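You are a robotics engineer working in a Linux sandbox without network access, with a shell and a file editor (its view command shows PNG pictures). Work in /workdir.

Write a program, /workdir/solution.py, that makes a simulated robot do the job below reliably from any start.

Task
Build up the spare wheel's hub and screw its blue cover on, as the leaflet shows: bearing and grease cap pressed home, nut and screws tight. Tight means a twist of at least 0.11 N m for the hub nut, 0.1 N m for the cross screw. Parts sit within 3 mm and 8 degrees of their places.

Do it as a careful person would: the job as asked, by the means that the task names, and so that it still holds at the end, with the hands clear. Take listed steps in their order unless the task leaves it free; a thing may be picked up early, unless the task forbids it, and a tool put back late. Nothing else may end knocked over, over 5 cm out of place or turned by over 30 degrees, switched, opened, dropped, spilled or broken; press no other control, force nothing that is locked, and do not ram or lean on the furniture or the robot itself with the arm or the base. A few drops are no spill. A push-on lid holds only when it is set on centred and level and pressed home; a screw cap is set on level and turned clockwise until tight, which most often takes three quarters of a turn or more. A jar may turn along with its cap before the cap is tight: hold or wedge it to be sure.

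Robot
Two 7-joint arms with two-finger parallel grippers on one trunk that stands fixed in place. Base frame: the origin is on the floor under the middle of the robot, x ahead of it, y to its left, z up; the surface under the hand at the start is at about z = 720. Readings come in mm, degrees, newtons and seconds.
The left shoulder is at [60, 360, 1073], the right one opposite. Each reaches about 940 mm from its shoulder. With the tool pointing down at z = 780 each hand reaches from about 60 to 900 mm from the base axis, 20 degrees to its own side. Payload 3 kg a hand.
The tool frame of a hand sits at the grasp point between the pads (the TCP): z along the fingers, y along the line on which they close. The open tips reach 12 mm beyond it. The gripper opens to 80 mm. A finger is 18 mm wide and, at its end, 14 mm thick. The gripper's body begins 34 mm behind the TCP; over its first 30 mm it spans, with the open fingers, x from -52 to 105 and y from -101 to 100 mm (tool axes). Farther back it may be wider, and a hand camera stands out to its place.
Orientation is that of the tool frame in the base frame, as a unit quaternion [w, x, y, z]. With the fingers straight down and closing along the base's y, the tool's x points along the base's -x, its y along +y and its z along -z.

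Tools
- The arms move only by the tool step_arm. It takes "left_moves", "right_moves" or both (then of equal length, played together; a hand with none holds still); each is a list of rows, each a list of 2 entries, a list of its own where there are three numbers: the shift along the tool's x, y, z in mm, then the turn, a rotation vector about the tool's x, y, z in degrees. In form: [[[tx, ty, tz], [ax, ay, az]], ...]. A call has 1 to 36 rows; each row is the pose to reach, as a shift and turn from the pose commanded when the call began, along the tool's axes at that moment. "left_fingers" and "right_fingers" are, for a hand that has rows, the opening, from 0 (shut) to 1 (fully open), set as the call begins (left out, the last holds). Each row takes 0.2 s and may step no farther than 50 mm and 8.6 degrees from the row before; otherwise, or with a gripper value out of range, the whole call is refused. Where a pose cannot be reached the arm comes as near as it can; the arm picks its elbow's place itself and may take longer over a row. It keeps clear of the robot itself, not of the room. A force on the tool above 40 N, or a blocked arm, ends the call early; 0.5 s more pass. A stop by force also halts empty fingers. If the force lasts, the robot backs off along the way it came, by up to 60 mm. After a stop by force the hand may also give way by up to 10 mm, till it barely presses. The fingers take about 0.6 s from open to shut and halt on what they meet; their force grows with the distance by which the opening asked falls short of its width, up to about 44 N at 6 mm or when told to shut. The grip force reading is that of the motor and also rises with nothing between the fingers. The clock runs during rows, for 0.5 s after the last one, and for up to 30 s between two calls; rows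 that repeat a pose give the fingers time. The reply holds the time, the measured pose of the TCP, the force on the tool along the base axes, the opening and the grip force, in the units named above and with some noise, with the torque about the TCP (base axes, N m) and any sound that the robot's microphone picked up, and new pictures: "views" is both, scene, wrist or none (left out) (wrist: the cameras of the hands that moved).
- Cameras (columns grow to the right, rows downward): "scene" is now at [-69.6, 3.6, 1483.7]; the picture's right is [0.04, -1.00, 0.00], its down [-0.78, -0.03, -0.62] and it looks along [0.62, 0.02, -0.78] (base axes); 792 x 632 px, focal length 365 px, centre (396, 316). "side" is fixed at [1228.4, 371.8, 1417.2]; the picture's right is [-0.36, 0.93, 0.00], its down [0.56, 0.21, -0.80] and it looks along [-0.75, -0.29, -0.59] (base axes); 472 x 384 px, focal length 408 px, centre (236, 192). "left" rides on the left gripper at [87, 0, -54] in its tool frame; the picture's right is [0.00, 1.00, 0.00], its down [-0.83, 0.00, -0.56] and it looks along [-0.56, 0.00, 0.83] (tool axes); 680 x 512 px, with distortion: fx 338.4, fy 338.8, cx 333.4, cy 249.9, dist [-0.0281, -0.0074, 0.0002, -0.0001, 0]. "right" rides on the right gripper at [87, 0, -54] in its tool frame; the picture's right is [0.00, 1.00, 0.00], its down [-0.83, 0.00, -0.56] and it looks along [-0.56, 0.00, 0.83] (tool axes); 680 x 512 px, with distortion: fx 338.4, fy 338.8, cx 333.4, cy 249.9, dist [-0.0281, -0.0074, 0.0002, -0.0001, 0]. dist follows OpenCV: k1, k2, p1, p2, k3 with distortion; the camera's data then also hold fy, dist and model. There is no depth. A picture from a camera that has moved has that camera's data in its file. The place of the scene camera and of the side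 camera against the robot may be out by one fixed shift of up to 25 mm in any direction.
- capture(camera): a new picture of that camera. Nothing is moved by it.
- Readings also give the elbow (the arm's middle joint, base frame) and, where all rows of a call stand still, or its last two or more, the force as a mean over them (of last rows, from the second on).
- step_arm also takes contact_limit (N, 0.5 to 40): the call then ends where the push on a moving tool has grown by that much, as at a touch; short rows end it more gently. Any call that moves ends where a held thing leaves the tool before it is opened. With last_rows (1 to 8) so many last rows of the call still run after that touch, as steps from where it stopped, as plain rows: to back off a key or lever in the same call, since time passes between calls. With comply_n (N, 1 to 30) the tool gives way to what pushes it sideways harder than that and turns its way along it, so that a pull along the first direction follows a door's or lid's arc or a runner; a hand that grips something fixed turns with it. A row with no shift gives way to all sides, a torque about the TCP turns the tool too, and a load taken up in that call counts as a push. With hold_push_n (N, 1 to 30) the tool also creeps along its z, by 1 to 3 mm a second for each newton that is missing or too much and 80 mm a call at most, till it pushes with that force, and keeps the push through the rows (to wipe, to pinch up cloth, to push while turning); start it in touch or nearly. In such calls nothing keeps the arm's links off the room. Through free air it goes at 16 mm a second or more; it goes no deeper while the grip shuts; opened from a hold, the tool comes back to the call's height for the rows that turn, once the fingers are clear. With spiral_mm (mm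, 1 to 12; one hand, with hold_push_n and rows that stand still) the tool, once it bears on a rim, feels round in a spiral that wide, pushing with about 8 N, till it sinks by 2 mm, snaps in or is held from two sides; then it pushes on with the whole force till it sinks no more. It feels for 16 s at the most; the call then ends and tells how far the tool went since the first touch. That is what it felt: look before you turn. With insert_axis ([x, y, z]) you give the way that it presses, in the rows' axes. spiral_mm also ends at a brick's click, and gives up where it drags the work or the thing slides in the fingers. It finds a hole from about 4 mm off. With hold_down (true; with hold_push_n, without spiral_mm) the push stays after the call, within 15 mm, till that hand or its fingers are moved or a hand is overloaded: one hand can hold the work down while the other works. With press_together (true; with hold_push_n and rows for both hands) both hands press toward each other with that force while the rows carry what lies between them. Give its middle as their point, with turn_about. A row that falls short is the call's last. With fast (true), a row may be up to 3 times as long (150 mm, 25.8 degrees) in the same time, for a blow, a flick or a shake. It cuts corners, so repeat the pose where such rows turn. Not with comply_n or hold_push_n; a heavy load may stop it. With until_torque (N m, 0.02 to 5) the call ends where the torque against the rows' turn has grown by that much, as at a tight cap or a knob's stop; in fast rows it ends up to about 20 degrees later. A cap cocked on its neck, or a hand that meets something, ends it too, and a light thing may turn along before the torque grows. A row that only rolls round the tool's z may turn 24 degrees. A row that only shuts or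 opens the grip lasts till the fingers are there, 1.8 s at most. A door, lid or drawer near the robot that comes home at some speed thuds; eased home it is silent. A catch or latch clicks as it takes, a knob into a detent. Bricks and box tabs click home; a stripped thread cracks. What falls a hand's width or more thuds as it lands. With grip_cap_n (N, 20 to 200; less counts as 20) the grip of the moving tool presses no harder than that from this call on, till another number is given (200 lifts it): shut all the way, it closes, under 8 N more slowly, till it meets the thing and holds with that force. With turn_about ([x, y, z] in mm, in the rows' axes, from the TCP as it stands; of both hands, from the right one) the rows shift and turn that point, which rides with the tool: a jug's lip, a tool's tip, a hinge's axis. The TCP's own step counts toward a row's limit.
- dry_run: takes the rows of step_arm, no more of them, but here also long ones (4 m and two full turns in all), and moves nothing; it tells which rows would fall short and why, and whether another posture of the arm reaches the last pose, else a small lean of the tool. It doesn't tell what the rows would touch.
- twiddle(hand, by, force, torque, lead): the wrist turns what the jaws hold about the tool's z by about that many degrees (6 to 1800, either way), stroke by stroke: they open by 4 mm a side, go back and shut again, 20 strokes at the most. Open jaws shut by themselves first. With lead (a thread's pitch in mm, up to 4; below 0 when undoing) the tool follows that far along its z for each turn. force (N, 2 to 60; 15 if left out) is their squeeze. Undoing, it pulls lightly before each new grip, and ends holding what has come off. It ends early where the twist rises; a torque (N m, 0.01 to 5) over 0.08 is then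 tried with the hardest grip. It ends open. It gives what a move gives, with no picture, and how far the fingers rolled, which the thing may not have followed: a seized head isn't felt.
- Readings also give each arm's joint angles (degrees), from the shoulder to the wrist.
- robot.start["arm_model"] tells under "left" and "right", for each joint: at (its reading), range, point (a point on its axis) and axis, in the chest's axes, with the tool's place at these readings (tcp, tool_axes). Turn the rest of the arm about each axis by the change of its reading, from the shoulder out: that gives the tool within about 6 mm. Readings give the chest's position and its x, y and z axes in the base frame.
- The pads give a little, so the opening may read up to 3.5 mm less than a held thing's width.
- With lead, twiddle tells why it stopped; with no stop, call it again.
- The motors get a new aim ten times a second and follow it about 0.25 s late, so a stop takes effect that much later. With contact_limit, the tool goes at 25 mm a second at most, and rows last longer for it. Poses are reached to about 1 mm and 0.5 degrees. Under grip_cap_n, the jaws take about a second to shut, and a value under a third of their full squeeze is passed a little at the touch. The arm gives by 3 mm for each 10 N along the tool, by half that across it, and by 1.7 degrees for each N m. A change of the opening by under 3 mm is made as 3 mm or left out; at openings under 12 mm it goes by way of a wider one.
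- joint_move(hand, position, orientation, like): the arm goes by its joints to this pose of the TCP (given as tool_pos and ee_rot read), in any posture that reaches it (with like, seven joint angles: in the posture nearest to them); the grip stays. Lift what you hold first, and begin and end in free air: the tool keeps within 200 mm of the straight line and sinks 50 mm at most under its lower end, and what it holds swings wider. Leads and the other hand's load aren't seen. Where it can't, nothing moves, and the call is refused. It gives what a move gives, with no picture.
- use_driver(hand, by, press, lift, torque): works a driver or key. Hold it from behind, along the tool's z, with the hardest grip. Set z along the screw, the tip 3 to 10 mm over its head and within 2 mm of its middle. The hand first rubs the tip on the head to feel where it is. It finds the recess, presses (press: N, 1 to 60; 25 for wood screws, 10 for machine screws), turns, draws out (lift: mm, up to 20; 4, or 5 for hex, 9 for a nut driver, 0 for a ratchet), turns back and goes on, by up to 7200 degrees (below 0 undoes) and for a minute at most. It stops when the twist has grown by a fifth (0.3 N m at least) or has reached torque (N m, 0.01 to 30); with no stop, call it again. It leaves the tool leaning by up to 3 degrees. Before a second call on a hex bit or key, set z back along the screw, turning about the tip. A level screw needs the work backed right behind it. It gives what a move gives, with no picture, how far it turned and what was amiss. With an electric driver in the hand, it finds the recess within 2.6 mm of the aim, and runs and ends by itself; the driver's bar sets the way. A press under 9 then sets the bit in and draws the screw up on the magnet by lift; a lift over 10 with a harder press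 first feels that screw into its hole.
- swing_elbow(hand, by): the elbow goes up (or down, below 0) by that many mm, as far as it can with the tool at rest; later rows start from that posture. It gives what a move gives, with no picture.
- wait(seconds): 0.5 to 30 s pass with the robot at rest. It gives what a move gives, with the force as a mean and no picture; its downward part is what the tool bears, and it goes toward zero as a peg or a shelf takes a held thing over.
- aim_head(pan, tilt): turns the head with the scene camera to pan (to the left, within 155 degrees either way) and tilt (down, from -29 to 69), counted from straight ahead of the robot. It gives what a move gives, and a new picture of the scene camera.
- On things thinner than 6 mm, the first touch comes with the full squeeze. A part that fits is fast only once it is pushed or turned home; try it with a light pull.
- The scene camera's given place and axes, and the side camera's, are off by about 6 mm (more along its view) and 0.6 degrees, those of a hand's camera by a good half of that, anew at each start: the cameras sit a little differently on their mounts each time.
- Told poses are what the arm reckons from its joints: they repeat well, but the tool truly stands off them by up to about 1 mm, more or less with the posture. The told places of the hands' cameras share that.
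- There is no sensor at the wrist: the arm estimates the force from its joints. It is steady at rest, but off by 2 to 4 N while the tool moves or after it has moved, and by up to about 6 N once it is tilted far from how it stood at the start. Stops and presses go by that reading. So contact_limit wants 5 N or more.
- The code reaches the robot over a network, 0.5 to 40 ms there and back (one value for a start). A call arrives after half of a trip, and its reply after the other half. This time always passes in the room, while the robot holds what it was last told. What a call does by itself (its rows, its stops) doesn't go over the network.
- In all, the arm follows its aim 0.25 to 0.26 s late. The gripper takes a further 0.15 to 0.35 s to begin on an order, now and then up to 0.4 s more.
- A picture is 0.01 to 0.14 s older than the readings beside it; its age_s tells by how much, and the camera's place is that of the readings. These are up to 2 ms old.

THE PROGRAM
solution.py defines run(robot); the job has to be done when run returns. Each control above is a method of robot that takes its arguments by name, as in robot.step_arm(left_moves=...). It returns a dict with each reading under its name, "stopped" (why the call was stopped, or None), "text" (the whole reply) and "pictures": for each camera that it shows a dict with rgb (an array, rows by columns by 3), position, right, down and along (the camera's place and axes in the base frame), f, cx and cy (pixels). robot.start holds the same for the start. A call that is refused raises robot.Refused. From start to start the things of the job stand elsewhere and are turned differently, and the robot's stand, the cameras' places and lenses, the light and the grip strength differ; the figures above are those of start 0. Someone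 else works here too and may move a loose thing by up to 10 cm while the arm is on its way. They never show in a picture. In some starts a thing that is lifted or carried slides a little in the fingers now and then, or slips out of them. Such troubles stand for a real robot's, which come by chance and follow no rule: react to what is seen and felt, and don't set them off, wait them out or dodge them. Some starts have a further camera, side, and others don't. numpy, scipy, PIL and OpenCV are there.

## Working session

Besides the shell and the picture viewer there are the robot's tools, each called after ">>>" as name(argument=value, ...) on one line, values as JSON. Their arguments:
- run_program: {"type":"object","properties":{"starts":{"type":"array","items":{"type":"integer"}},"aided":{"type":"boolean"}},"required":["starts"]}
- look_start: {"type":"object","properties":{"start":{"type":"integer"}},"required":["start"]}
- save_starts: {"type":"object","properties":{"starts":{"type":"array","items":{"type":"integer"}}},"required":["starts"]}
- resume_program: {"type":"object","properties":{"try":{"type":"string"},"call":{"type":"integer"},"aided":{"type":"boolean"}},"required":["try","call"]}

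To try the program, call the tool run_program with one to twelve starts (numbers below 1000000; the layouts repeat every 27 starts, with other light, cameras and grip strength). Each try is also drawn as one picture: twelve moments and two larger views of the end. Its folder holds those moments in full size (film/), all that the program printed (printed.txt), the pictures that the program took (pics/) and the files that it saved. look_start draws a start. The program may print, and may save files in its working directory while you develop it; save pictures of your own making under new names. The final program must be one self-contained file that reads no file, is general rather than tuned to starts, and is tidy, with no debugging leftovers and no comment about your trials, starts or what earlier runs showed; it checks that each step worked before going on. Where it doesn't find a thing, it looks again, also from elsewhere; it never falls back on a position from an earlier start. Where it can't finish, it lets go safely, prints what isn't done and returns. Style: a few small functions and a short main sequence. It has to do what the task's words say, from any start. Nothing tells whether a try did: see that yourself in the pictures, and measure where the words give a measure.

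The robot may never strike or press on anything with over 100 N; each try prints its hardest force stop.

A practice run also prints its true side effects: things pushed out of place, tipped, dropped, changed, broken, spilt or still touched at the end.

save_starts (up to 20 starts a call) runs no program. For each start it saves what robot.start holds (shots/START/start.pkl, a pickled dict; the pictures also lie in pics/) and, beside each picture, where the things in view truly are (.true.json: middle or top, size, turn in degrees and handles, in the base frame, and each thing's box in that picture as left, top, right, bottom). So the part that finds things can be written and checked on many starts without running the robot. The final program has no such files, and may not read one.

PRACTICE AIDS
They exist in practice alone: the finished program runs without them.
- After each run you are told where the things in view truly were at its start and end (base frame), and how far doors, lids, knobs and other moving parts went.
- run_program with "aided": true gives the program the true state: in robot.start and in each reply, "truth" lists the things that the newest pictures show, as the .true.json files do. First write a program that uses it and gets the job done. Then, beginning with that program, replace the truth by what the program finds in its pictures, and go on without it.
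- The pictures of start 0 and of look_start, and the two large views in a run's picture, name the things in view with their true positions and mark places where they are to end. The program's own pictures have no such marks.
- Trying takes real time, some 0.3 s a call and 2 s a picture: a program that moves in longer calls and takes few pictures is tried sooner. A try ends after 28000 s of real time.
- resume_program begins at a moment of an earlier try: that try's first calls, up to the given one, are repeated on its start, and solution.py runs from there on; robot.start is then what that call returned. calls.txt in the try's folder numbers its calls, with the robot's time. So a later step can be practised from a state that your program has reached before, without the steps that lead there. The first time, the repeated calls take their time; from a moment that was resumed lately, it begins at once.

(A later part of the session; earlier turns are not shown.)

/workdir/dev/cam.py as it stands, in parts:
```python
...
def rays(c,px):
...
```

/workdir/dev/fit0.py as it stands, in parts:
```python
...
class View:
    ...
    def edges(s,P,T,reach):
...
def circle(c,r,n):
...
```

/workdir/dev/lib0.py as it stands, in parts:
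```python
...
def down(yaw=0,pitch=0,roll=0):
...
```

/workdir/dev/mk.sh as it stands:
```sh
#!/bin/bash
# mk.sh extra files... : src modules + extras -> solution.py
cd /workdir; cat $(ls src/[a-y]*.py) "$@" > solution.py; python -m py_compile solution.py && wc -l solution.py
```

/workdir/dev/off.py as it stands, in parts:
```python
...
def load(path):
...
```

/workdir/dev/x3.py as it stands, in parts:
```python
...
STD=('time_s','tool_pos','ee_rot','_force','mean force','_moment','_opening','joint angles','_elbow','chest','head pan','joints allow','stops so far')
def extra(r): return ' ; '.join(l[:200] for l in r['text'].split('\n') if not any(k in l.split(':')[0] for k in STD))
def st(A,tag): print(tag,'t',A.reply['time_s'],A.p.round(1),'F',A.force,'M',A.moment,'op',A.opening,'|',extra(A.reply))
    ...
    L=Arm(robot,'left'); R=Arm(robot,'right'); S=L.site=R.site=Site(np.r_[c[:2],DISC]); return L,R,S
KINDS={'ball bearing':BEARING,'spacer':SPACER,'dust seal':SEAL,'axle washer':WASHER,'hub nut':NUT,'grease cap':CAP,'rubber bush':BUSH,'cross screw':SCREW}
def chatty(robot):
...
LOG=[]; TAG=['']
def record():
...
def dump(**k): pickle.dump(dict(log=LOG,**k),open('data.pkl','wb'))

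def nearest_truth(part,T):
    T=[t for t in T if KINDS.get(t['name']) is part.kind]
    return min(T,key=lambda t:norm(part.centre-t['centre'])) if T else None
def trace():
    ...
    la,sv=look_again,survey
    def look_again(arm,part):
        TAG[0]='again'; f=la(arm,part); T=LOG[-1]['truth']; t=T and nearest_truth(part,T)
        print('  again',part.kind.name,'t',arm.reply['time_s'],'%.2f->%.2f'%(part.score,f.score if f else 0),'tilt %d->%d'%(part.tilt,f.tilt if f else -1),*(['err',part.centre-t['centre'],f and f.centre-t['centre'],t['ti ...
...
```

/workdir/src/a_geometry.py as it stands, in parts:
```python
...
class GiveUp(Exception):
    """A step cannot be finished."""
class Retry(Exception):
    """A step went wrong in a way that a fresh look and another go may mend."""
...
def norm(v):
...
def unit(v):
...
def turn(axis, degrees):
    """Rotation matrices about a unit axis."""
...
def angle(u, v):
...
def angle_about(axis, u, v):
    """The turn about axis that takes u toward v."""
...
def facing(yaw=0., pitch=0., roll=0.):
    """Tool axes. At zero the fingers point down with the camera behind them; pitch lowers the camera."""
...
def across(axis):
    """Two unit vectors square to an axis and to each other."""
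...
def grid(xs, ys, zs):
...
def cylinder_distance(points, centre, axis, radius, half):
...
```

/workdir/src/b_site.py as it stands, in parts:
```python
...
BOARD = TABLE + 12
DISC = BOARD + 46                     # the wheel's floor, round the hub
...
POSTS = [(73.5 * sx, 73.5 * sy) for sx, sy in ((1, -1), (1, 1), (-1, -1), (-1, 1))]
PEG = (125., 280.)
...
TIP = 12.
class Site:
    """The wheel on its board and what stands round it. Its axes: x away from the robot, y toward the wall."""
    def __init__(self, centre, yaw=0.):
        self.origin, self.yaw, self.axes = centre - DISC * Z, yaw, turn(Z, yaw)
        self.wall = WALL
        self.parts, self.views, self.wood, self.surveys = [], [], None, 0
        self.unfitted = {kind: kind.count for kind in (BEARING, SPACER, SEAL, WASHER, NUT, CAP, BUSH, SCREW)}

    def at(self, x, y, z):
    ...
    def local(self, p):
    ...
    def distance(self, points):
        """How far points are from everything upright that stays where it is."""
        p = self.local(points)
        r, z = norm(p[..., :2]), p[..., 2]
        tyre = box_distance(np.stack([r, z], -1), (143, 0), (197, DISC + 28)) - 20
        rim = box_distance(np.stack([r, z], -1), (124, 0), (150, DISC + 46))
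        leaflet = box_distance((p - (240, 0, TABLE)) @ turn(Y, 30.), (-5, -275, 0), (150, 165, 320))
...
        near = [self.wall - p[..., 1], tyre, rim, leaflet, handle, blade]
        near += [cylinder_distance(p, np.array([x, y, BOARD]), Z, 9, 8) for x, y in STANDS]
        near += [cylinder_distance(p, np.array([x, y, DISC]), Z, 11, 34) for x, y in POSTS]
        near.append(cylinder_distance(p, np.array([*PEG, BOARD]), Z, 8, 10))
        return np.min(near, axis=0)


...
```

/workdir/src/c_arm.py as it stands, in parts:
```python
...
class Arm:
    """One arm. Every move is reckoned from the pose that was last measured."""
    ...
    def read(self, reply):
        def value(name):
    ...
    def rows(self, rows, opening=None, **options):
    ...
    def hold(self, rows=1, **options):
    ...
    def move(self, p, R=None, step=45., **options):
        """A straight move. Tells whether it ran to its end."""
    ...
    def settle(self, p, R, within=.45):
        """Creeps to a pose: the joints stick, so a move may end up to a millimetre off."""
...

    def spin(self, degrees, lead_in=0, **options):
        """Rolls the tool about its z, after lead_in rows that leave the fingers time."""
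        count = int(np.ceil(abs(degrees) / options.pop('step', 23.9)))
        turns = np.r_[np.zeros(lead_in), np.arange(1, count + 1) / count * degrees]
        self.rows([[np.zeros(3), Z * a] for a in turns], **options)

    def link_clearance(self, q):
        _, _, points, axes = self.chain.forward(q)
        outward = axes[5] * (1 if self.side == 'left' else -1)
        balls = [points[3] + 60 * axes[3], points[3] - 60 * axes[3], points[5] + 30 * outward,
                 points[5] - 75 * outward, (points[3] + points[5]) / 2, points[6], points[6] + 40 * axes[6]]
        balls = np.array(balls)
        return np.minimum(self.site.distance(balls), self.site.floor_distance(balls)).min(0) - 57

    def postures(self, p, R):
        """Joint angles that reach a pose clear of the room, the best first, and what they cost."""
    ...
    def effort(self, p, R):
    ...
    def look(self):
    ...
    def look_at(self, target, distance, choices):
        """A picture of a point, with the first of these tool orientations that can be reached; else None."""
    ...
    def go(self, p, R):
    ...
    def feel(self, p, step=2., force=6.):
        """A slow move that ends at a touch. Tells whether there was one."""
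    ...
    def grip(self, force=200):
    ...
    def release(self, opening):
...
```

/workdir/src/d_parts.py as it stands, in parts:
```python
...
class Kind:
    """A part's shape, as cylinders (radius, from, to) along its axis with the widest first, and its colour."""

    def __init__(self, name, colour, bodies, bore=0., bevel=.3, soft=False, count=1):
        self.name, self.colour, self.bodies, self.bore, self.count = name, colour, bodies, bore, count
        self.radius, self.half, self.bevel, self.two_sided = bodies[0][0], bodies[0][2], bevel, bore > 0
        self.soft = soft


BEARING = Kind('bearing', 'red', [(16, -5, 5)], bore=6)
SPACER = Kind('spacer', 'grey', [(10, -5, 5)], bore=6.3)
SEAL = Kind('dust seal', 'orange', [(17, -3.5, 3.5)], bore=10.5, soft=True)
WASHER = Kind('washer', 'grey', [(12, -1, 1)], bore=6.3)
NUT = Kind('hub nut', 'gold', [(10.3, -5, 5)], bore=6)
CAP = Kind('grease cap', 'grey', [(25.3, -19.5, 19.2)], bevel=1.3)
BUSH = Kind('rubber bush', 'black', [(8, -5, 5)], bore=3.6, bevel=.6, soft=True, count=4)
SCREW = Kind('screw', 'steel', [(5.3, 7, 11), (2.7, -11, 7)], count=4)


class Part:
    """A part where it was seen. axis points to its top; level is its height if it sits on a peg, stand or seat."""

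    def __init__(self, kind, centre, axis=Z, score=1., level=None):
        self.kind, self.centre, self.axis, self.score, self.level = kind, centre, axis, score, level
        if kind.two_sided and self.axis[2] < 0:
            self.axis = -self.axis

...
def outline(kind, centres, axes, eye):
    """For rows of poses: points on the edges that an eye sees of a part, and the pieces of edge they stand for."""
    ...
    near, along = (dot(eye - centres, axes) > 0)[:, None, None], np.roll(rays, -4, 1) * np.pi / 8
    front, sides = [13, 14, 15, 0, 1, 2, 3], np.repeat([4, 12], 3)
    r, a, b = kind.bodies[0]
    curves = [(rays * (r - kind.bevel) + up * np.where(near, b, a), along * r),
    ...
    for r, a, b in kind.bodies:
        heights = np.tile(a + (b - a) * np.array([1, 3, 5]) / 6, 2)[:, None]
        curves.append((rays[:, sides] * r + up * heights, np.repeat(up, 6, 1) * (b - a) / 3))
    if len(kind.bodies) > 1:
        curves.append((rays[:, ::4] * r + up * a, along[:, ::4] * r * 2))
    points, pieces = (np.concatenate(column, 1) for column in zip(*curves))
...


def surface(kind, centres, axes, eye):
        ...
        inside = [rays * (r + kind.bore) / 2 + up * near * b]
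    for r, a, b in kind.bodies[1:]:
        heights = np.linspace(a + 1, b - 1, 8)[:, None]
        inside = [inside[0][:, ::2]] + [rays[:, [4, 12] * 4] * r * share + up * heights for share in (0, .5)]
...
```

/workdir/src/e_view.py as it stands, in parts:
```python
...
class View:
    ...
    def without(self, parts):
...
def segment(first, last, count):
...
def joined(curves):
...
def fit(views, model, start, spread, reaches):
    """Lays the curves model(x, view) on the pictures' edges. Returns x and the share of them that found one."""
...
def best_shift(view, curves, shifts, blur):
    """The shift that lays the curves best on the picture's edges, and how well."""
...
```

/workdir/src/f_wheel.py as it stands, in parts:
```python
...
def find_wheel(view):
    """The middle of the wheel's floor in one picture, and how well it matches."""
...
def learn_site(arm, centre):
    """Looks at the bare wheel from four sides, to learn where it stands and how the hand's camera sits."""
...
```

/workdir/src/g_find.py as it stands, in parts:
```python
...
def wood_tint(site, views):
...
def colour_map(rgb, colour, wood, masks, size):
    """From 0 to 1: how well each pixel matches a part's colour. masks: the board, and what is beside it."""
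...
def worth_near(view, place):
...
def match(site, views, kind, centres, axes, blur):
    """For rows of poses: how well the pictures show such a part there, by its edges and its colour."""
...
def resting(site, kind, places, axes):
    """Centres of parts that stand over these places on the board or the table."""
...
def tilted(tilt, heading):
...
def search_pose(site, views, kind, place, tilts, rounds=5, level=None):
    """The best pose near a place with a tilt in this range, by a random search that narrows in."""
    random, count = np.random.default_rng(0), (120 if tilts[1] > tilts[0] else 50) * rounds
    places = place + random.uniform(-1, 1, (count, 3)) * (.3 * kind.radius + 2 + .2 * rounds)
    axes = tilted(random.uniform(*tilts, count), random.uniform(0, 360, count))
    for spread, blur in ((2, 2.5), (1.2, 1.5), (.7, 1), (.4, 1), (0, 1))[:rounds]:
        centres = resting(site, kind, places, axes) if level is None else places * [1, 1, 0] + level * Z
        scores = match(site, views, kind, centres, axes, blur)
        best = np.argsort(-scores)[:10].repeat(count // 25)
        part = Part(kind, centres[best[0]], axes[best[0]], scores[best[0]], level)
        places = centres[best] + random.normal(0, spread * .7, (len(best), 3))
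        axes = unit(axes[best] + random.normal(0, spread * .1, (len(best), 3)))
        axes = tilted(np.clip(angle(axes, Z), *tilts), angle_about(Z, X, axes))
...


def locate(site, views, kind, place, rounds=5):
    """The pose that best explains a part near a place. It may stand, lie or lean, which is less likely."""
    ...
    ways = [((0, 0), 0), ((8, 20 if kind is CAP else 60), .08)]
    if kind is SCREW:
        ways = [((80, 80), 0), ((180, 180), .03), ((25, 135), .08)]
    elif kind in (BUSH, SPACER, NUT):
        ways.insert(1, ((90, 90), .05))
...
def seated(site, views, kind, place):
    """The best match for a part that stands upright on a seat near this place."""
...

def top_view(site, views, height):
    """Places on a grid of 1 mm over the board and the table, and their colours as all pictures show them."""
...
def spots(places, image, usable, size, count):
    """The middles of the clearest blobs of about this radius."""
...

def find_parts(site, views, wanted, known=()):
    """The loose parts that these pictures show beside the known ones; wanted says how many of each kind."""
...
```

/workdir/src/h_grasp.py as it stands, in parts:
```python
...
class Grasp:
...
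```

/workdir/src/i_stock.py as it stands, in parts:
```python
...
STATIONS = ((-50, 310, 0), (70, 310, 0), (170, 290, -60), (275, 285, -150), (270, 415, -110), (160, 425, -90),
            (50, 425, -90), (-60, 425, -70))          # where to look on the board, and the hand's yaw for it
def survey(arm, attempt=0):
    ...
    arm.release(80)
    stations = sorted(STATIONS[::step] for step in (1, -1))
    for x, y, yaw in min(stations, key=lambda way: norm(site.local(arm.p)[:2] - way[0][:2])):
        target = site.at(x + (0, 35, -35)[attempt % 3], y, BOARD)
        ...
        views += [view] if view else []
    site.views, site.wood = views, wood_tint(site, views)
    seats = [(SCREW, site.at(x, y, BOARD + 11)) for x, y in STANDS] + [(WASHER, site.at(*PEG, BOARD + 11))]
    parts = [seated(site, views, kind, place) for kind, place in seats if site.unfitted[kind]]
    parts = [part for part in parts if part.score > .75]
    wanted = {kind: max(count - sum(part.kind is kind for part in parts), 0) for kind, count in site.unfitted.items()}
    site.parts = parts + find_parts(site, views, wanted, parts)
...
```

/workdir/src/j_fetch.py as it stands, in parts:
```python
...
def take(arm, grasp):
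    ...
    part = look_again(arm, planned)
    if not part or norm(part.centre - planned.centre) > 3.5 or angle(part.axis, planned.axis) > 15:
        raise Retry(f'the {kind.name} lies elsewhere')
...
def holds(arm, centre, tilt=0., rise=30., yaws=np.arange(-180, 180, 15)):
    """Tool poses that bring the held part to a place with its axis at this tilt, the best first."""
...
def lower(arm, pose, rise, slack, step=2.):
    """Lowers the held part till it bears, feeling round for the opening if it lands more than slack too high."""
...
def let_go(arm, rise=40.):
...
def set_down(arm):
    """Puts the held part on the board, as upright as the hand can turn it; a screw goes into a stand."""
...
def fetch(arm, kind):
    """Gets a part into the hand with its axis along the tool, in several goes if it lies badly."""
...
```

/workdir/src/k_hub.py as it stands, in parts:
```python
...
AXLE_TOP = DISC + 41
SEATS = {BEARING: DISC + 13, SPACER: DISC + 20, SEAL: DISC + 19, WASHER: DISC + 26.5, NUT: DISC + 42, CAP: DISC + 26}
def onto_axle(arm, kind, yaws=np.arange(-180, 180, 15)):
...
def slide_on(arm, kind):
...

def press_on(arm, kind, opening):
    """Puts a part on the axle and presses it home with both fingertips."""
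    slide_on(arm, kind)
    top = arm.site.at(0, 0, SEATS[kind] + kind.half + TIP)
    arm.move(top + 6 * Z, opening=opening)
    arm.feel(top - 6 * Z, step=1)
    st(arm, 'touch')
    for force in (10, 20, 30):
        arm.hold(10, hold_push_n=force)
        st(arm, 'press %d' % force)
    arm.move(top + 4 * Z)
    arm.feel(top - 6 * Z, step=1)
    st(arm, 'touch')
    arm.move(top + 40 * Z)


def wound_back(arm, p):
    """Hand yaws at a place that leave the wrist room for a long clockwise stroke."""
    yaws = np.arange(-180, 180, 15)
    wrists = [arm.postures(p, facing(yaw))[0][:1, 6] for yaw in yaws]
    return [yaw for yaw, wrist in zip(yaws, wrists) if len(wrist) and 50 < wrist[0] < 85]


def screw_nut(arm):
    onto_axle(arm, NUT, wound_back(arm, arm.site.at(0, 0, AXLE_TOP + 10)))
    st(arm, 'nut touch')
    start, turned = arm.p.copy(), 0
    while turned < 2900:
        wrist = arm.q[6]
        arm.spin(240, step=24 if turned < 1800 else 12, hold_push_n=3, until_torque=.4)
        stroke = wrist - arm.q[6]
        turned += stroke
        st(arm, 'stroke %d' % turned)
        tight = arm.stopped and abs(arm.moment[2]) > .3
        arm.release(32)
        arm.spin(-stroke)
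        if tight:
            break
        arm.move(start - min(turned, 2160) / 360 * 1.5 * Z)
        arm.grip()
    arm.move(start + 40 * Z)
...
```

```bash
cd /workdir; cat > dev/sub.py <<'E'
def sub(f,*pairs):
    f=f if '/' in f else '/workdir/src/'+f
    s=open(f).read()
    for a,b in zip(pairs[::2],pairs[1::2]):
        assert a in s,(f,a)
        s=s.replace(a,b)
    open(f,'w').write(s)
def cut(f,a,b,new):
    "replace from a up to (not including) b; b None = to the end"
    f=f if '/' in f else '/workdir/src/'+f
    s=open(f).read(); i=s.index(a); j=len(s) if b is None else s.index(b,i+1)
    open(f,'w').write(s[:i]+new+s[j:])
E
python - <<'E'
exec(open('/workdir/dev/sub.py').read())
sub('d_parts.py',"count=4)\n\n\nclass Part","count=4)\nDRIVER = Kind('screwdriver', 'gold', [(13.5, -11.5, 11.5), (16.8, 30, 85), (3, -112, -11.5)])\nBLADE_TIP, HANDLE_END = -114.5, 89.5         # along the screwdriver, from the middle of its yellow collar\n\n\nclass Part",
"""    front, sides = [13, 14, 15, 0, 1, 2, 3], np.repeat([4, 12], 3)
""","    front = [13, 14, 15, 0, 1, 2, 3]\n",
"""        heights = np.tile(a + (b - a) * np.array([1, 3, 5]) / 6, 2)[:, None]
        curves.append((rays[:, sides] * r + up * heights, np.repeat(up, 6, 1) * (b - a) / 3))
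    if len(kind.bodies) > 1:
""","""        count = max(3, int((b - a) / 9))
        heights = np.linspace(a, b, 2 * count + 1)[1::2].repeat(2)[:, None]
        curves.append((rays[:, [4, 12] * count] * r + up * heights, up.repeat(2 * count, 1) * (b - a) / count))
    if kind is SCREW:
""","    for r, a, b in kind.bodies[1:]:\n        heights = np.linspace(a + 1","    if kind is SCREW:\n        r, a, b = kind.bodies[1]\n        heights = np.linspace(a + 1",
"as cylinders (radius, from, to) along its axis with the widest first","as cylinders (radius, from, to) along its axis with the one to hold first")
sub('b_site.py',"""        handle = cylinder_distance(p, np.array([-100, 272, 747]), Y, 18, 51)
        blade = cylinder_distance(p, np.array([-100, 375, 744]), Y, 7, 54)
""","",", leaflet, handle, blade]",", leaflet]",
"        near.append(cylinder_distance(p, np.array([*PEG, BOARD]), Z, 8, 10))\n","        near.append(cylinder_distance(p, np.array([*PEG, BOARD]), Z, 8, 10))\n")
sub('g_find.py',"def top_view(",'''def refine(views, part, spread, reaches=(3, 2, 2)):
    """Fits a part's outline to the pictures' edges. spread: how far it may shift (x, y, z) and lean."""
    def posed(x):
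        return part.centre + x[:3], unit(part.axis + np.radians(x[3:]) @ across(part.axis))

    def model(x, view):
        points, pieces = outline(part.kind, *(value[None] for value in posed(x)), view.eye)
        return points[0], unit(pieces[0])
    x, share = fit(views, model, np.zeros(5), [*spread, spread[3]], reaches)
    return Part(part.kind, *posed(x), part.score, part.level), share


def top_view(''',"def find_parts(",'''def find_driver(site, views):
    """The screwdriver as it lies, found by its yellow collar, in a list that is empty if it is not seen."""
    places, rgb, seen = top_view(site, views, 15)
    axes, found = tilted(np.full(720, 86.), np.arange(720) / 2), []
    for place in spots(places, colour_map(rgb, 'gold', site.wood, (), 0), seen, 12, 3):
        near = sorted(views, key=lambda view: -worth_near(view, place))[:3]
        axis = axes[match(site, near, DRIVER, np.tile(place, (720, 1)), axes, 2.5).argmax()]
        driver, share = refine(near, Part(DRIVER, place, axis), (4, 4, 1, 2), (8, 6, 4, 3, 2))
        driver.score = match(site, near, DRIVER, driver.centre[None], driver.axis[None], 1)[0] + share
        found.append(driver)
    return [driver for driver in sorted(found, key=lambda part: -part.score)[:1] if driver.score > 1]


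def find_parts(''')
sub('i_stock.py',"    parts = [part for part in parts if part.score > .75]\n","    parts = [part for part in parts if part.score > .75] + find_driver(site, views)\n",
"    stations = sorted(STATIONS[::step] for step in (1, -1))\n    for x, y, yaw in min(stations, key=lambda way: norm(site.local(arm.p)[:2] - way[0][:2])):","    for x, y, yaw in STATIONS:")
cut('i_stock.py','def look_again',None,'''def pose_in(site, views, part):
    if part.level is None:
        return locate(site, views, part.kind, part.centre)
    return seated(site, views, part.kind, part.centre)


def same_pose(part, other, shift):
    lean = angle(part.axis, other.axis)
    return norm(part.centre - other.centre) < shift and min(lean, 180 - lean if part.kind.two_sided else 180) < 20


def look_again(arm, part):
    """Checks a part from where the hand is. Returns it as it lies now, or None if it is no longer there."""
    site = arm.site
    site.parts.remove(part)
    view = arm.look().without(site.parts)
    found = pose_in(site, [view], part)
    if found.score < .6 * min(part.score, 1.2):
        found = next(iter(find_parts(site, [view], {part.kind: 1}, site.parts)), None)
    elif same_pose(found, part, 3):
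        views = sorted(part.views, key=lambda view: -worth_near(view, part.centre))[:2]
        found = pose_in(site, [view] + views, found)
    if found:
        found.views = found.views or [view]
        site.parts.append(found)
    return found
''')
sub('i_stock.py',"        found.views = found.views or [view]\n","","site.views, site.wood = views, wood_tint(site, views)","site.wood = wood_tint(site, views)",
"        views = sorted(part.views, key=lambda view: -worth_near(view, part.centre))[:2]\n        found = pose_in(site, [view] + views, found)","        found = pose_in(site, [view] + part.views[:2], found)")
sub('b_site.py',"self.parts, self.views, self.wood, self.surveys = [], [], None, 0","self.parts, self.wood, self.surveys = [], None, 0")
sub('d_parts.py',"score=1., level=None):","score=1., level=None, views=()):","axis, score, level\n","axis, score, level\n        self.views = list(views)\n")
sub('g_find.py',"scores[best[0]], level)","scores[best[0]], level, views)")
sub('j_fetch.py',"if not part or norm(part.centre - planned.centre) > 3.5 or angle(part.axis, planned.axis) > 15:","if not part or not same_pose(part, planned, 3.5):")
cut('c_arm.py','    def spin(','    def link_clearance','''    def spin(self, degrees, lead_in=0, step=24., **options):
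        """Rolls the tool about its z, after lead_in rows that leave the fingers time."""
        count = int(np.ceil(abs(degrees) / (step - .1)))
        shares = np.r_[np.zeros(lead_in), np.arange(1, count + 1) / count, 1]
        self.rows([[np.zeros(3), Z * degrees * share] for share in shares], **options)

''')
cut('k_hub.py','def press_on',None,'''def press_on(arm, kind, opening):
    """Puts a part on the axle and presses it home with both fingertips."""
    slide_on(arm, kind)
    top = arm.site.at(0, 0, SEATS[kind] + kind.half + TIP)
    arm.move(top + 6 * Z, opening=opening)
    arm.feel(top - 6 * Z, step=1)
    st(arm, 'touch')
    for force in (20, 30):
        arm.hold(12, hold_push_n=force)
        st(arm, 'press %d' % force)
    arm.move(top + 4 * Z)
    arm.feel(top - 6 * Z, step=1)
    st(arm, 'touch')
    arm.move(top + 40 * Z)


def wound_back(arm, p):
    """Hand yaws at a place that leave the wrist room for a long clockwise stroke."""
    yaws = np.arange(-180, 180, 15)
    wrists = [arm.postures(p, facing(yaw))[0][:1, 6] for yaw in yaws]
    return [yaw for yaw, wrist in zip(yaws, wrists) if len(wrist) and 65 < wrist[0] < 100]


def plumb(R):
    """The tool axes nearest to R with the fingers straight down."""
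    return facing(angle_about(Z, Y, R[:, 1]))


def screw_nut(arm):
    onto_axle(arm, NUT, wound_back(arm, arm.site.at(0, 0, AXLE_TOP + 10)))
    st(arm, 'nut touch')
    start, turned = arm.p.copy(), 0
    while turned < 2900:
        wrist = arm.q[6]
        arm.spin(min(240, wrist + 190), step=24 if turned < 1800 else 12, hold_push_n=3, until_torque=.4)
        turned += wrist - arm.q[6]
        st(arm, 'stroke %d' % turned)
        tight = arm.stopped and abs(arm.moment[2]) > .3
        arm.release(32)
        arm.spin(-60 * max((100 - arm.q[6]) // 60, 1))
        if tight:
            break
        arm.move(start - min(turned, 2160) / 360 * 1.5 * Z, plumb(arm.R))
        arm.grip()
    arm.move(start + 40 * Z)


def seat_bush(arm, post):
    fetch(arm, BUSH)
    poses = holds(arm, arm.site.at(*post, DISC + 38))
    lower(arm, poses[0], 8, 6, step=1)
    st(arm, 'bush')
    let_go(arm)
''')
E
cat > src/l_cover.py <<'E'


# ---------------------------------------------------------------- the cover

COVER_REST, FLANGE = BOARD + 25.3, DISC + 45     # the top of the cover's flange as it lies, and on the wheel
KNOB = 29.7                                      # the top of its knob above that
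SLOT_EDGES = ((35.5, 16.1), (44.3, 15.5), (55.6, 14.3), (64.3, 13.1))


def cover_marks(centre, yaw):
    R = turn(Z, yaw)
    holes = [circle(centre + R @ [*post, 0], 3.4, 12) for post in POSTS]
    return joined(holes + [segment(centre + R @ [x, -15, z], centre + R @ [x, 15, z], 8) for x, z in SLOT_EDGES])


def cover_model(x, view=None):
    """x: the middle of the flange's top, and the way that the slots point."""
    return joined([circle(x[:3] - 1.65 * Z, 131.9, 90), circle(x[:3] + KNOB * Z, 21.2, 24), cover_marks(x[:3], x[3])])


def find_cover(arm, centre, yaws):
    """Looks at the cover from three sides. Returns the middle of its flange and its yaw."""
    for attempt in range(3):
        views = []
        for distance, yaw, pitch in zip((290, 200, 200), yaws, (-30, -15, -10)):
            choices = [facing(yaw + 20 * attempt + change, tip) for tip in (pitch, 0) for change in (0, 25, -25)]
            view = arm.look_at(centre, distance + 30 * attempt, choices)
            if view and not views:
                shifts = grid(*[np.arange(-130, 131, 2)] * 2, (0,))
                centre = centre + best_shift(view, circle(centre - 1.65 * Z, 131.9, 60), shifts, 1.5)[0]
            views += [view] if view else []
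        if len(views) > 1:
            centre = fit(views, lambda x, view: circle(x - 1.65 * Z, 131.9, 90), centre, (3, 3, .5), (8, 5, 3))[0]
            yaw = max(np.arange(-180, 180.), key=lambda a: sum(
                best_shift(view, cover_marks(centre, a), np.zeros((1, 3)), 1.5)[1] for view in views))
            x, share = fit(views, cover_model, np.r_[centre, yaw], (2, 2, 2, 2), (5, 3, 2, 2))
            print('  cover', x, share)
            if share > .6:
                return x[:3], x[3]
    raise GiveUp('the cover was not found')


def carry_cover(arm, centre, yaw, goal, goal_yaw):
    """Takes the cover by its knob and lowers it onto the bushes."""
    start, end = centre + (KNOB + 2) * Z, goal + (KNOB + 2) * Z
    change = (goal_yaw - yaw + 180) % 360 - 180
    hand = min(np.arange(-60, 121, 15), key=lambda a: arm.effort(start, facing(a)) + arm.effort(end, facing(a + change)))
    arm.go(start + 35 * Z, facing(hand))
    arm.move(start + 16 * Z, opening=70)
    arm.settle(start + 16 * Z, facing(hand))
    if arm.feel(start, step=4, force=8) and arm.p[2] > start[2] + 2:
        raise Retry('a finger met the cover')
    arm.settle(start, facing(hand), .3)
    arm.grip()
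    if not 40 < arm.opening < 49:
        raise Retry('the fingers missed the knob')
    end = end + turn(Z, change) @ (arm.p - start)
    arm.held = Grasp(Part(COVER, centre), arm.p, arm.R, 70)
    arm.held.least = 30
    rise = 5 if norm(end - start) < 10 else 35
    arm.move(np.r_[start[:2], end[2] + rise], step=15)
    arm.move(end + rise * Z, facing(hand + change), step=25)
    arm.move(end + 5 * Z, facing(hand + change), step=10)
    arm.settle(end + 5 * Z, facing(hand + change), .3)
    arm.feel(arm.p - 12 * Z, step=1.5, force=8)
    st(arm, 'cover down')
    let_go(arm)


def fit_cover(arm):
    site = arm.site
    goal = site.at(0, 0, FLANGE)
    centre, yaw = find_cover(arm, site.at(15, -365, COVER_REST), (0, 60, -30))
    for _ in range(4):
        carry_cover(arm, centre, yaw, goal, site.yaw)
        centre, yaw = find_cover(arm, site.at(0, 0, FLANGE), (0, 70, 140))
        miss = centre - site.at(0, 0, FLANGE)
        if norm(miss[:2]) + abs(yaw - site.yaw) * 1.8 < 1:
            return
    raise GiveUp('the cover does not line up with the posts')


def park(arm):
    arm.go(np.array([420, 360 if arm.side == 'left' else -360, 1080.]), facing())
E
cat > src/m_screws.py <<'E'


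# ---------------------------------------------------------------- the screws

def start_screw(arm, hole):
    """Puts a screw through the cover and runs it down with the fingers till its head bears."""
    fetch(arm, SCREW)
    poses = holds(arm, hole - 1.5 * Z, yaws=wound_back(arm, hole + 15 * Z))
    lower(arm, poses[0], 16, 4, step=1.5)
    st(arm, 'screw in')
    start = arm.p.copy()
    for stroke in range(8):
        arm.spin(min(270, arm.q[6] + 195), lead_in=5 if stroke else 0, opening=0)
        st(arm, 'stroke')
        arm.held = None
        arm.spin(arm.q[6] - 90, lead_in=4, opening=14)
        arm.move(np.r_[start[:2], max(start[2] - .75 * (stroke + 1), hole[2] + TIP + 1)], plumb(arm.R))
    arm.move(start + 40 * Z)
E
python - <<'E'
exec(open('/workdir/dev/sub.py').read())
sub('d_parts.py',"BLADE_TIP,","COVER = Kind('cover', 'blue', [(23, 15, 30), (132, -2, 8)])\nBLADE_TIP,")
cut('/workdir/dev/x3.py','def nearest_truth',None,'''import builtins
OUT=[]
def print(*a,show=False):
    with open('log.txt','a') as f: builtins.print(*a,file=f)
    if show: builtins.print(*a)
NCALL=[0]
def counted(robot):
    for name in ('step_arm','capture','joint_move','use_driver','wait','aim_head','twiddle','dry_run','swing_elbow'):
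        def wrap(fn):
            def g(**k): NCALL[0]+=1; return fn(**k)
            return g
        setattr(robot,name,wrap(getattr(robot,name)))
def checkpoint(name,L,R,**more):
    L.hold()
    def strip(p): q=copy.copy(p); q.views=[]; q.kind=p.kind.name; return q.__dict__
    def site(S): return dict(origin=S.origin,yaw=S.yaw,wood=S.wood,unfitted={k.name:n for k,n in S.unfitted.items()},parts=[strip(p) for p in S.parts])
    pickle.dump(dict(model={k:L.robot.start[k] for k in ('arm_model','chest position','chest axes')},arms=[dict(mount=A.mount,site=site(A.site)) for A in (L,R)],**more),open('ck_%s.pkl'%name,'wb')); print('CHECKPOINT',name,NCALL[0],'t',L.reply['time_s'])
def restore(robot,path):
    d=pickle.load(open('/workdir/runs/'+path,'rb')); robot.start.update(d['model']); A=[Arm(robot,'left'),Arm(robot,'right')]; K={k.name:k for k in globals().values() if isinstance(k,Kind)}
    for a,s in zip(A,d['arms']):
        a.mount=s['mount']; s=s['site']; a.site=S=Site(s['origin']+DISC*Z,s['yaw']); S.wood=s['wood']; S.unfitted={K[k]:n for k,n in s['unfitted'].items()}
        S.parts=[Part(K[p['kind']],p['centre'],p['axis'],p['score'],p['level']) for p in s['parts']]
    return *A,d
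def nearest_truth(part,T):
    T=[t for t in T if KINDS.get(t['name']) is part.kind]
    return min(T,key=lambda t:norm(part.centre-t['centre'])) if T else None
def seen(A,kind,tag='placed'):
    TAG[0]=tag; A.look(); T=LOG[-1]['truth']; TAG[0]='other'
    return T and [(A.site.local(np.array(t['centre'])).round(1).tolist(),t['tilt'],t['yaw']) for t in T if KINDS.get(t['name']) is kind and t['centre'][2]>775]
def trace():
    global look_again,survey
    la,sv=look_again,survey
    def look_again(arm,part):
        TAG[0]='again'; f=la(arm,part); T=LOG[-1]['truth']; t=T and nearest_truth(part,T)
        print('  again',part.kind.name,'t',arm.reply['time_s'],'%.2f->%.2f'%(part.score,f.score if f else 0),'tilt %d->%d'%(part.tilt,f.tilt if f else -1),*(['err',part.centre-t['centre'],f and f.centre-t['centre'],t['tilt']] if t else [])); TAG[0]='other'; return f
    def survey(arm,attempt=0):
        TAG[0]='parts'; n=len(LOG); sv(arm,attempt); TAG[0]='other'; print('  survey',len(LOG)-n,'t',arm.reply['time_s'],' '.join('%s(%d,%d|%d|%.2f)'%(p.kind.name.split()[-1],*arm.site.local(p.centre)[:2],p.tilt,p.score) for p in arm.site.parts))
''')
sub('/workdir/dev/x3.py',"'cross screw':SCREW}","'cross screw':SCREW,'cross screwdriver':DRIVER,'blue cover':COVER}","l[:200] for","l[:90] for")
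E
cat > dev/e11.py <<'E'
def attempt(arm, step, *a):
    for k in range(5):
        try: return step(arm,*a)
        except Retry as e:
            st(arm,'RETRY '+str(e)); arm.move(arm.p+40*Z)
            if arm.held: set_down(arm)
    raise GiveUp('too many retries')
def run(robot):
    record(); chatty(robot); counted(robot); trace(); L,R=Arm(robot,'left'),Arm(robot,'right')
    c,s=max((find_wheel(View(robot.start['pictures'][n])) for n in ('scene','left','right')),key=lambda f:f[1]); c[2]=DISC
    try:
        TAG[0]='wheel'; learn_site(R,c.copy()); park(R); learn_site(L,c.copy()); S=L.site; print(S.origin,R.site.origin,L.mount)
        for kind,step,a in ((BEARING,press_on,(BEARING,16)),(SPACER,slide_on,(SPACER,)),(SEAL,slide_on,(SEAL,)),(WASHER,slide_on,(WASHER,)),(NUT,screw_nut,()),(CAP,press_on,(CAP,20)),*[(BUSH,seat_bush,(p,)) for p in POSTS]):
            attempt(L,step,*a); S.unfitted[kind]-=1
            print(kind.name,'done t',L.reply['time_s'],seen(L,kind))
        park(L); checkpoint('cover',L,R)
        attempt(R,fit_cover); print('cover',seen(R,COVER)); park(R); checkpoint('screws',L,R)
        for post in POSTS:
            attempt(L,start_screw,S.at(*post,FLANGE)); S.unfitted[SCREW]-=1; print('screw done t',L.reply['time_s'],seen(L,SCREW))
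        checkpoint('driver',L,R)
    except GiveUp as e: print('GIVEUP',e,show=True)
    finally: dump(left=(L.site.origin,L.site.yaw,L.mount))
E
dev/mk.sh dev/x3.py dev/e11.py; cat > dev/t5.py <<'E'
exec(open('/workdir/dev/off.py').read())
for path in ['runs/037_start7/data.pkl']+sorted(glob.glob('runs/036_start*/data.pkl'))[:6]:
    d=load(path); V=views(d,'parts'); S=Site(d['left'][0]+DISC*Z); S.wood=wood_tint(S,V); t=time.time()
    for p in find_driver(S,V): print(S.local(p.centre),p.axis*100,'%.2f'%p.score,'%.1f'%(time.time()-t))
E
python dev/t5.py
```

```text
1349 solution.py
[-99.3 311.9 746.3] [ -0.8 -99.9   5. ] 1.99 0.8
[-98.3 312.5 746.5] [  1.1 -99.7   8.2] 1.88 0.6
[-97.8 311.4 746.2] [  1.9 -99.6   8.5] 1.88 0.6
[-96.8 313.  747.7] [  1.6 -99.7   7.8] 1.51 0.6
[-96.2 312.3 747.8] [ 11.1 -99.2   6.6] 1.15 0.6
```

```bash
cd /workdir; python - <<'E'
exec(open('/workdir/dev/sub.py').read())
sub('d_parts.py',"        self.soft = soft\n","        self.soft, self.extent = soft, np.abs(bodies).max()\n")
sub('g_find.py',"random.normal(0, spread * .1, (len(best), 3))","random.normal(0, spread / kind.extent, (len(best), 3))",
"    places = place + random.uniform(-1, 1, (count, 3)) * (.3 * kind.radius + 2 + .2 * rounds)\n    axes = tilted(random.uniform(*tilts, count), random.uniform(0, 360, count))",
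"    first = count * (6 if kind is DRIVER else 1)\n    places = place + random.uniform(-1, 1, (first, 3)) * (.3 * kind.radius + 2 + .2 * rounds)\n    axes = tilted(random.uniform(*tilts, first), random.uniform(0, 360, first))")
cut('g_find.py',"    axes, found = tilted(np.full(720","def find_parts",'''    found = []
    for place in spots(places, colour_map(rgb, 'gold', site.wood, (), 0), seen, 12, 3):
        near = sorted(views, key=lambda view: -worth_near(view, place))[:3]
        found.append(search_pose(site, near, DRIVER, place, (85, 87), level=BOARD + 14.5))
    return [driver for driver in sorted(found, key=lambda part: -part.score)[:1] if driver.score > .7]


''')
sub('g_find.py',"centres = resting(site, kind, places, axes) if level is None else places * [1, 1, 0] + level * Z","centres = resting(site, kind, places, axes) if level is None else places * [1, 1, 0] + level * Z")
sub('/workdir/dev/t5.py',"[:6]:",":")
E
python dev/t5.py
```

```text
[-99.  311.6 746.6] [ -0.6 -99.9   5.2] 1.47 1.2
[-98.9 312.2 746. ] [  1.7 -99.6   8.3] 1.44 0.9
[-98.6 313.  745.1] [ -0.8 -99.8   5.9] 1.31 0.8
[-98.2 311.4 745.8] [  3.  -99.6   8.7] 1.43 0.9
[-98.4 312.6 747.2] [  0.2 -99.6   8.7] 1.37 0.9
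[-98.9 312.3 747.5] [  0.3 -99.9   5.2] 1.35 1.0
[-100.1  313.   744.9] [ -0.5 -99.7   7.2] 1.38 0.9
[-98.9 312.  746.1] [ -0.  -99.9   5.2] 1.46 0.9
[-97.7 312.8 746.2] [  0.5 -99.7   7.9] 1.40 0.9
[-98.5 312.3 746.2] [ -0.  -99.7   8.2] 1.32 0.9
[-99.  311.6 744.8] [ -0.1 -99.8   6.3] 1.35 1.1
[-98.5 311.7 745.3] [  1.5 -99.7   7.8] 1.44 1.0
[-98.2 312.5 746.8] [ -0.  -99.7   8.3] 1.37 1.1
```

```bash
cd /workdir; dev/mk.sh dev/x3.py dev/e11.py
```

```text
1347 solution.py
```

>>> run_program(starts=[7,10], aided=true)

```text
start 7: the program crashed; ended at 423 s after 273 calls; force stops 0; side effects: fw bush2 is still touched; picture: runs/038_start7/film.png
truly, at the start (base frame, mm): spacer middle [601.0, 540.0, 737.0], turned -175.0 degrees; dust seal middle [652.0, 560.0, 735.0], turned -30.0 degrees; axle washer middle [562.0, 495.0, 743.0], turned -90.0 degrees; rubber bush middle [491.0, 645.0, 737.0], turned 145.0 degrees; rubber bush middle [460.0, 591.0, 737.0], turned -167.0 degrees; rubber bush middle [487.0, 536.0, 737.0], turned -90.0 degrees; rubber bush middle [605.0, 492.0, 737.0], turned -37.0 degrees; blue cover middle [452.0, -150.0, 772.0], turned -90.0 degrees; ball bearing middle [666.0, 471.0, 737.0], turned 89.0 degrees; hub nut middle [562.0, 555.0, 737.0], turned -90.0 degrees; grease cap middle [589.0, 654.0, 751.0], turned 146.0 degrees; cross screw middle [394.0, 619.0, 736.0], turned 20.0 degrees; cross screw middle [394.0, 589.0, 736.0], turned -82.0 degrees; cross screw middle [432.0, 536.0, 743.0], turned -90.0 degrees; cross screw middle [432.0, 489.0, 743.0], turned -90.0 degrees; spare wheel middle [437.0, 215.0, 779.0], turned -90.0 degrees
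truly, at the end (base frame, mm): spacer middle [437.0, 215.0, 798.0], turned -177.0 degrees; dust seal middle [438.0, 215.0, 797.0], turned -33.0 degrees; axle washer middle [437.0, 214.0, 805.0], turned -95.0 degrees; rubber bush middle [547.0, 565.0, 737.0], turned 139.0 degrees; rubber bush middle [460.0, 591.0, 737.0], turned -167.0 degrees; rubber bush middle [488.0, 535.0, 783.0], turned -78.0 degrees; rubber bush middle [605.0, 492.0, 737.0], turned -37.0 degrees; blue cover middle [452.0, -150.0, 772.0], turned -90.0 degrees; ball bearing middle [437.0, 215.0, 788.0], turned 93.0 degrees; hub nut middle [437.0, 215.0, 811.0], turned 14.0 degrees; grease cap middle [437.0, 215.0, 803.0], turned 148.0 degrees; cross screw middle [395.0, 589.0, 736.0], turned -27.0 degrees; cross screw middle [432.0, 536.0, 743.0], turned -90.0 degrees; cross screw middle [432.0, 489.0, 743.0], turned -90.0 degrees; cross screwdriver middle [337.0, 540.0, 747.0], turned 90.0 degrees; spare wheel middle [437.0, 215.0, 779.0], turned -90.0 degrees
Traceback (most recent call last):
  File "solution.py", line 1339, in run
    attempt(L,step,*a); S.unfitted[kind]-=1
    ~~~~~~~^^^^^^^^^^^
  File "solution.py", line 1328, in attempt
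    try: return step(arm,*a)
                ~~~~^^^^^^^^
  File "solution.py", line 1149, in seat_bush
    lower(arm, poses[0], 8, 6, step=1)
               ~~~~~^^^
IndexError: list index out of range

start 10: the program ran to its end; ended at 437 s after 272 calls; force stops 1, the hardest at 40 N; side effects: none; picture: runs/038_start10/film.png
truly, at the start (base frame, mm): spacer middle [647.0, 504.0, 737.0], turned 95.0 degrees; dust seal middle [661.0, 574.0, 735.0], turned -71.0 degrees; axle washer middle [562.0, 445.0, 743.0], turned -90.0 degrees; rubber bush middle [611.0, 616.0, 737.0], turned 18.0 degrees; rubber bush middle [491.0, 545.0, 737.0], turned -131.0 degrees; rubber bush middle [487.0, 486.0, 737.0], turned -90.0 degrees; rubber bush middle [487.0, 439.0, 737.0], turned -90.0 degrees; blue cover middle [452.0, -200.0, 772.0], turned -90.0 degrees; ball bearing middle [630.0, 421.0, 737.0], turned 48.0 degrees; hub nut middle [547.0, 490.0, 737.0], turned -68.0 degrees; grease cap middle [554.0, 575.0, 751.0], turned -90.0 degrees; cross screw middle [390.0, 514.0, 736.0], turned 75.0 degrees; cross screw middle [424.0, 604.0, 736.0], turned -167.0 degrees; cross screw middle [432.0, 486.0, 743.0], turned -90.0 degrees; cross screw middle [432.0, 439.0, 743.0], turned -90.0 degrees; cross screwdriver middle [337.0, 490.0, 747.0], turned 90.0 degrees
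truly, at the end (base frame, mm): spacer middle [437.0, 165.0, 798.0], turned 96.0 degrees; dust seal middle [437.0, 165.0, 797.0], turned -108.0 degrees; axle washer middle [437.0, 165.0, 805.0], turned -93.0 degrees; rubber bush middle [611.0, 616.0, 737.0], turned 18.0 degrees; rubber bush middle [491.0, 545.0, 737.0], turned -131.0 degrees; rubber bush middle [487.0, 486.0, 737.0], turned -90.0 degrees; rubber bush middle [487.0, 439.0, 737.0], turned -90.0 degrees; blue cover middle [452.0, -200.0, 772.0], turned -90.0 degrees; ball bearing middle [437.0, 165.0, 788.0], turned 51.0 degrees; hub nut middle [437.0, 165.0, 811.0], turned 148.0 degrees; grease cap middle [554.0, 575.0, 751.0], turned -90.0 degrees; cross screw middle [389.0, 514.0, 736.0], turned 130.0 degrees; cross screw middle [424.0, 605.0, 736.0], turned 138.0 degrees; spare wheel middle [437.0, 165.0, 779.0], turned -90.0 degrees; wheel board middle [432.0, 145.0, 738.0], turned -90.0 degrees; old engine middle [585.0, -656.0, 852.0], turned -90.0 degrees
GIVEUP too many retries
```

```bash
cd /workdir; for k in 7 10; do echo "## $k"; grep -v "^stroke" runs/038_start$k/log.txt | cut -c1-330; done; grep "^stroke" runs/038_start7/log.txt | tail -4 | cut -c1-200
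```

```text
## 7
[437.51 214.57   0.02] [436.91 215.13   0.12] [-0.99  3.01 -1.44  0.24 -0.28  0.05]
  survey 8 t 55.3 screw(-4,274|0|1.02) screw(-4,320|0|1.03) washer(125,280|0|1.82) screwdriver(-98,311|87|1.47) cap(152,439|0|0.89) bearing(228,256|0|1.49) seal(214,344|0|1.48) nut(125,339|0|1.40) spacer(164,324|0|1.73) bush(168,277|0|1.64) bush(54,430|0|1.47) bush(23,376|0|1.42) bush(50,320|0|1.38) screw(-42,403|80|1.24) screw(
  again bearing t 67.0 1.49->1.49 tilt 0->0 err [ 0.33 -0.12  0.  ] [-0.09 -0.08  0.  ] 0
touch t 93.8 [438.1 214.8 806.8] F [-1.1  1.1  0.8] M [-0.09  0.04  0.04] op 16.2 | stopped in row 11 (left hand): the force on the tool changed by as much as was asked; the 
press 20 t 96.7 [438.3 214.6 806.6] F [-6.6  4.1 20. ] M [-0.14  0.12  0.08] op 16.2 | 
press 30 t 99.7 [438.  214.4 805.4] F [-9.7  5.2 31. ] M [-0.1   0.18  0.06] op 16.2 | heard: snap
touch t 101.6 [437.9 214.5 805.4] F [-1.6  1.6  1.8] M [-0.13 -0.01  0.18] op 16.2 | stopped in row 3 (left hand): the force on the tool changed by as much as was asked; the c
bearing done t 102.3 [([-0.5, 0.4, 788.0], 0, 93.0)]
  again spacer t 106.0 1.73->1.68 tilt 0->0 err [ 0.54 -0.52  0.  ] [ 0.42 -0.32  0.  ] 0
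spacer done t 131.9 [([-0.5, 0.4, 798.0], 0, -174.0)]
  again dust seal t 138.3 1.48->1.46 tilt 0->0 err [ 0.23 -0.4   0.5 ] [ 0.32 -0.13  0.5 ] 0
dust seal done t 163.9 [([0.5, 0.4, 797.0], 0, -33.0)]
  again washer t 168.0 1.82->1.91 tilt 0->0 err [ 0.75 -0.2   0.02] [ 0.76 -0.17  0.02] 0
washer done t 186.4 [([-0.5, -0.6, 805.0], 0, -95.0)]
  again hub nut t 192.7 1.40->1.38 tilt 0->0 err [ 1.12 -0.65  0.  ] [ 0.6  -0.14  0.  ] 0
nut touch t 212.6 [437.1 214.5 828.2] F [-0.6  0.3  1. ] M [-0.22 -0.2   0.02] op 18.2 | stopped in row 5 (left hand): the force on the tool changed by as much as was asked; the c
hub nut done t 320.0 [([-0.5, 0.4, 811.0], 0, 14.0)]
  again grease cap t 335.6 0.89->0.93 tilt 0->0 err [25.71 93.87  0.5 ] [ 1.36 -1.01  0.5 ] 0
RETRY the grease cap lies elsewhere t 335.6 [590.1 644.7 809.4] F [-0.5  0.5  1.2] M [-0.14  0.15 -0.02] op 32.2 | 
  again grease cap t 342.2 0.93->1.15 tilt 0->0 err [ 1.36 -1.01  0.5 ] [-1.94  1.4   0.5 ] 0
RETRY the grease cap lies elsewhere t 342.2 [565.9 559.2 810.9] F [-1.2  0.5  1.2] M [ 0.   -0.13  0.08] op 32.2 | 
  again grease cap t 344.7 1.15->1.16 tilt 0->0 err [-1.94  1.4   0.5 ] [-1.98  1.52  0.5 ] 0
touch t 374.9 [438.4 214.9 835.8] F [-0.4  1.6  0.8] M [-0.24  0.05  0.05] op 20.5 | stopped in row 9 (left hand): the force on the tool changed by as much as was asked; the c
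press 20 t 377.8 [438.4 215.  834.6] F [-6.1  3.8 19.6] M [-0.17  0.14  0.01] op 20.5 | heard: snap
press 30 t 380.7 [438.4 214.9 834.5] F [-6.7  6.2 29.7] M [-0.16  0.18 -0.01] op 20.5 | 
touch t 382.8 [438.3 214.9 834.8] F [-1.7  1.3  3.2] M [-0.18 -0.03  0.01] op 20.5 | stopped in row 4 (left hand): the force on the tool changed by as much as was asked; the c
grease cap done t 383.5 [([-0.5, 0.4, 803.0], 0, 148.0)]
  again rubber bush t 387.8 1.47->1.51 tilt 0->0 err [ 0.62 -0.2   0.  ] [ 0.64 -0.13  0.  ] 0
  again rubber bush t 413.3 1.38->1.35 tilt 0->0 err [ 0.87 -0.41  0.  ] [ 0.74 -0.39  0.  ] 0
## 10
[436.79 164.71   0.01] [437.01 164.67   0.18] [-0.5   4.98 -5.19  0.31  0.26  0.36]
  survey 8 t 53.0 screw(-5,273|0|1.06) screw(-5,321|0|0.99) washer(124,280|0|1.87) screwdriver(-99,311|85|1.44) cap(116,410|0|1.07) bearing(192,256|0|1.61) seal(223,409|0|1.39) nut(109,325|0|1.45) bush(49,274|0|1.47) bush(49,321|0|1.46) bush(53,380|0|1.41) spacer(209,339|0|1.33) screw(-47,349|80|1.21) bush(174,451|0|1.20) screw(
  again bearing t 69.1 1.61->1.62 tilt 0->0 err [-0.15 -0.09  0.  ] [ 0.68 -0.26  0.  ] 0
touch t 115.2 [437.6 164.6 806.7] F [-0.5  0.9  0.5] M [-0.32  0.05  0.  ] op 15.7 | stopped in row 11 (left hand): the force on the tool changed by as much as was asked; the 
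press 20 t 118.1 [437.4 164.6 805.6] F [-7.3  4.6 21.3] M [-0.28 -0.06  0.09] op 15.7 | heard: snap
press 30 t 121.0 [437.5 164.5 805.6] F [-9.4  6.  29.6] M [-0.22 -0.01  0.05] op 15.7 | 
touch t 123.2 [437.3 164.6 805.6] F [-2.6  1.5  1. ] M [-0.31 -0.13 -0.06] op 15.7 | stopped in row 4 (left hand): the force on the tool changed by as much as was asked; the c
bearing done t 123.9 [([0.2, 0.3, 788.0], 0, 51.0)]
  again spacer t 132.1 1.33->1.32 tilt 0->0 err [-0.    0.23  0.  ] [0.51 0.34 0.  ] 0
spacer done t 156.4 [([0.2, 0.3, 798.0], 0, 96.0)]
  again dust seal t 161.7 1.39->1.50 tilt 0->0 err [-0.31 -0.12  0.5 ] [-1.29 -3.12  0.5 ] 0
dust seal done t 186.2 [([0.2, 0.3, 797.0], 0, -108.0)]
  again washer t 193.7 1.87->1.93 tilt 0->0 err [-0.31  0.14  0.01] [0.18 0.02 0.01] 0
washer done t 215.9 [([0.2, -0.7, 805.0], 0, -89.0)]
  again hub nut t 223.9 1.45->1.33 tilt 0->0 err [-0.13  0.01  0.  ] [ 0.37 -0.05  0.  ] 0
nut touch t 247.3 [436.9 165.2 828.2] F [-1.3 -0.8 -0.8] M [-0.29  0.02 -0.11] op 19.8 | stopped in row 5 (left hand): the force on the tool changed by as much as was asked; the c
hub nut done t 428.2 [([0.2, 0.3, 811.0], 0, 148.0)]
RETRY the left arm found no way t 428.2 [437.5 164.9 869.1] F [-0.2  0.6 -1.1] M [-0.42  0.11 -0.32] op 31.4 | 
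RETRY the left arm found no way t 430.1 [437.6 165.6 908.1] F [-0.5  1.7 -0.4] M [-0.44  0.   -0.1 ] op 31.4 | 
RETRY the left arm found no way t 431.7 [437.3 165.6 948.6] F [-0.2  1.6 -0.9] M [-0.42 -0.1  -0.1 ] op 31.4 | 
RETRY the left arm found no way t 433.3 [437.4 164.8 988.4] F [-0.8 -0.4 -1. ] M [-0.18 -0.05 -0.37] op 31.4 | 
RETRY the left arm found no way t 434.9 [ 437.1  165.3 1028.4] F [ 0.6  0.  -1.7] M [-0.22  0.13 -0.22] op 31.4 | 
GIVEUP too many retries
stroke 1587 t 284.6 [437.6 214.5 821.4] F [0.1 0.8 1.3] M [-0.15  0.06 -0.08] op 18.2 | 
stroke 1812 t 294.8 [437.6 214.4 821. ] F [3.1 1.7 4.5] M [0.05 0.08 0.  ] op 18.2 | 
stroke 2033 t 306.9 [437.6 214.4 818.8] F [1.2 1.2 3.4] M [-0.17 -0.02  0.16] op 18.2 | 
stroke 2036 t 314.4 [437.3 214.8 819.7] F [-0.2 -0.6 -0.3] M [-0.02  0.12  0.35] op 18.3 | stopped in row 2 (left hand): the torque grew by the amount asked; the commanded pose is n
```

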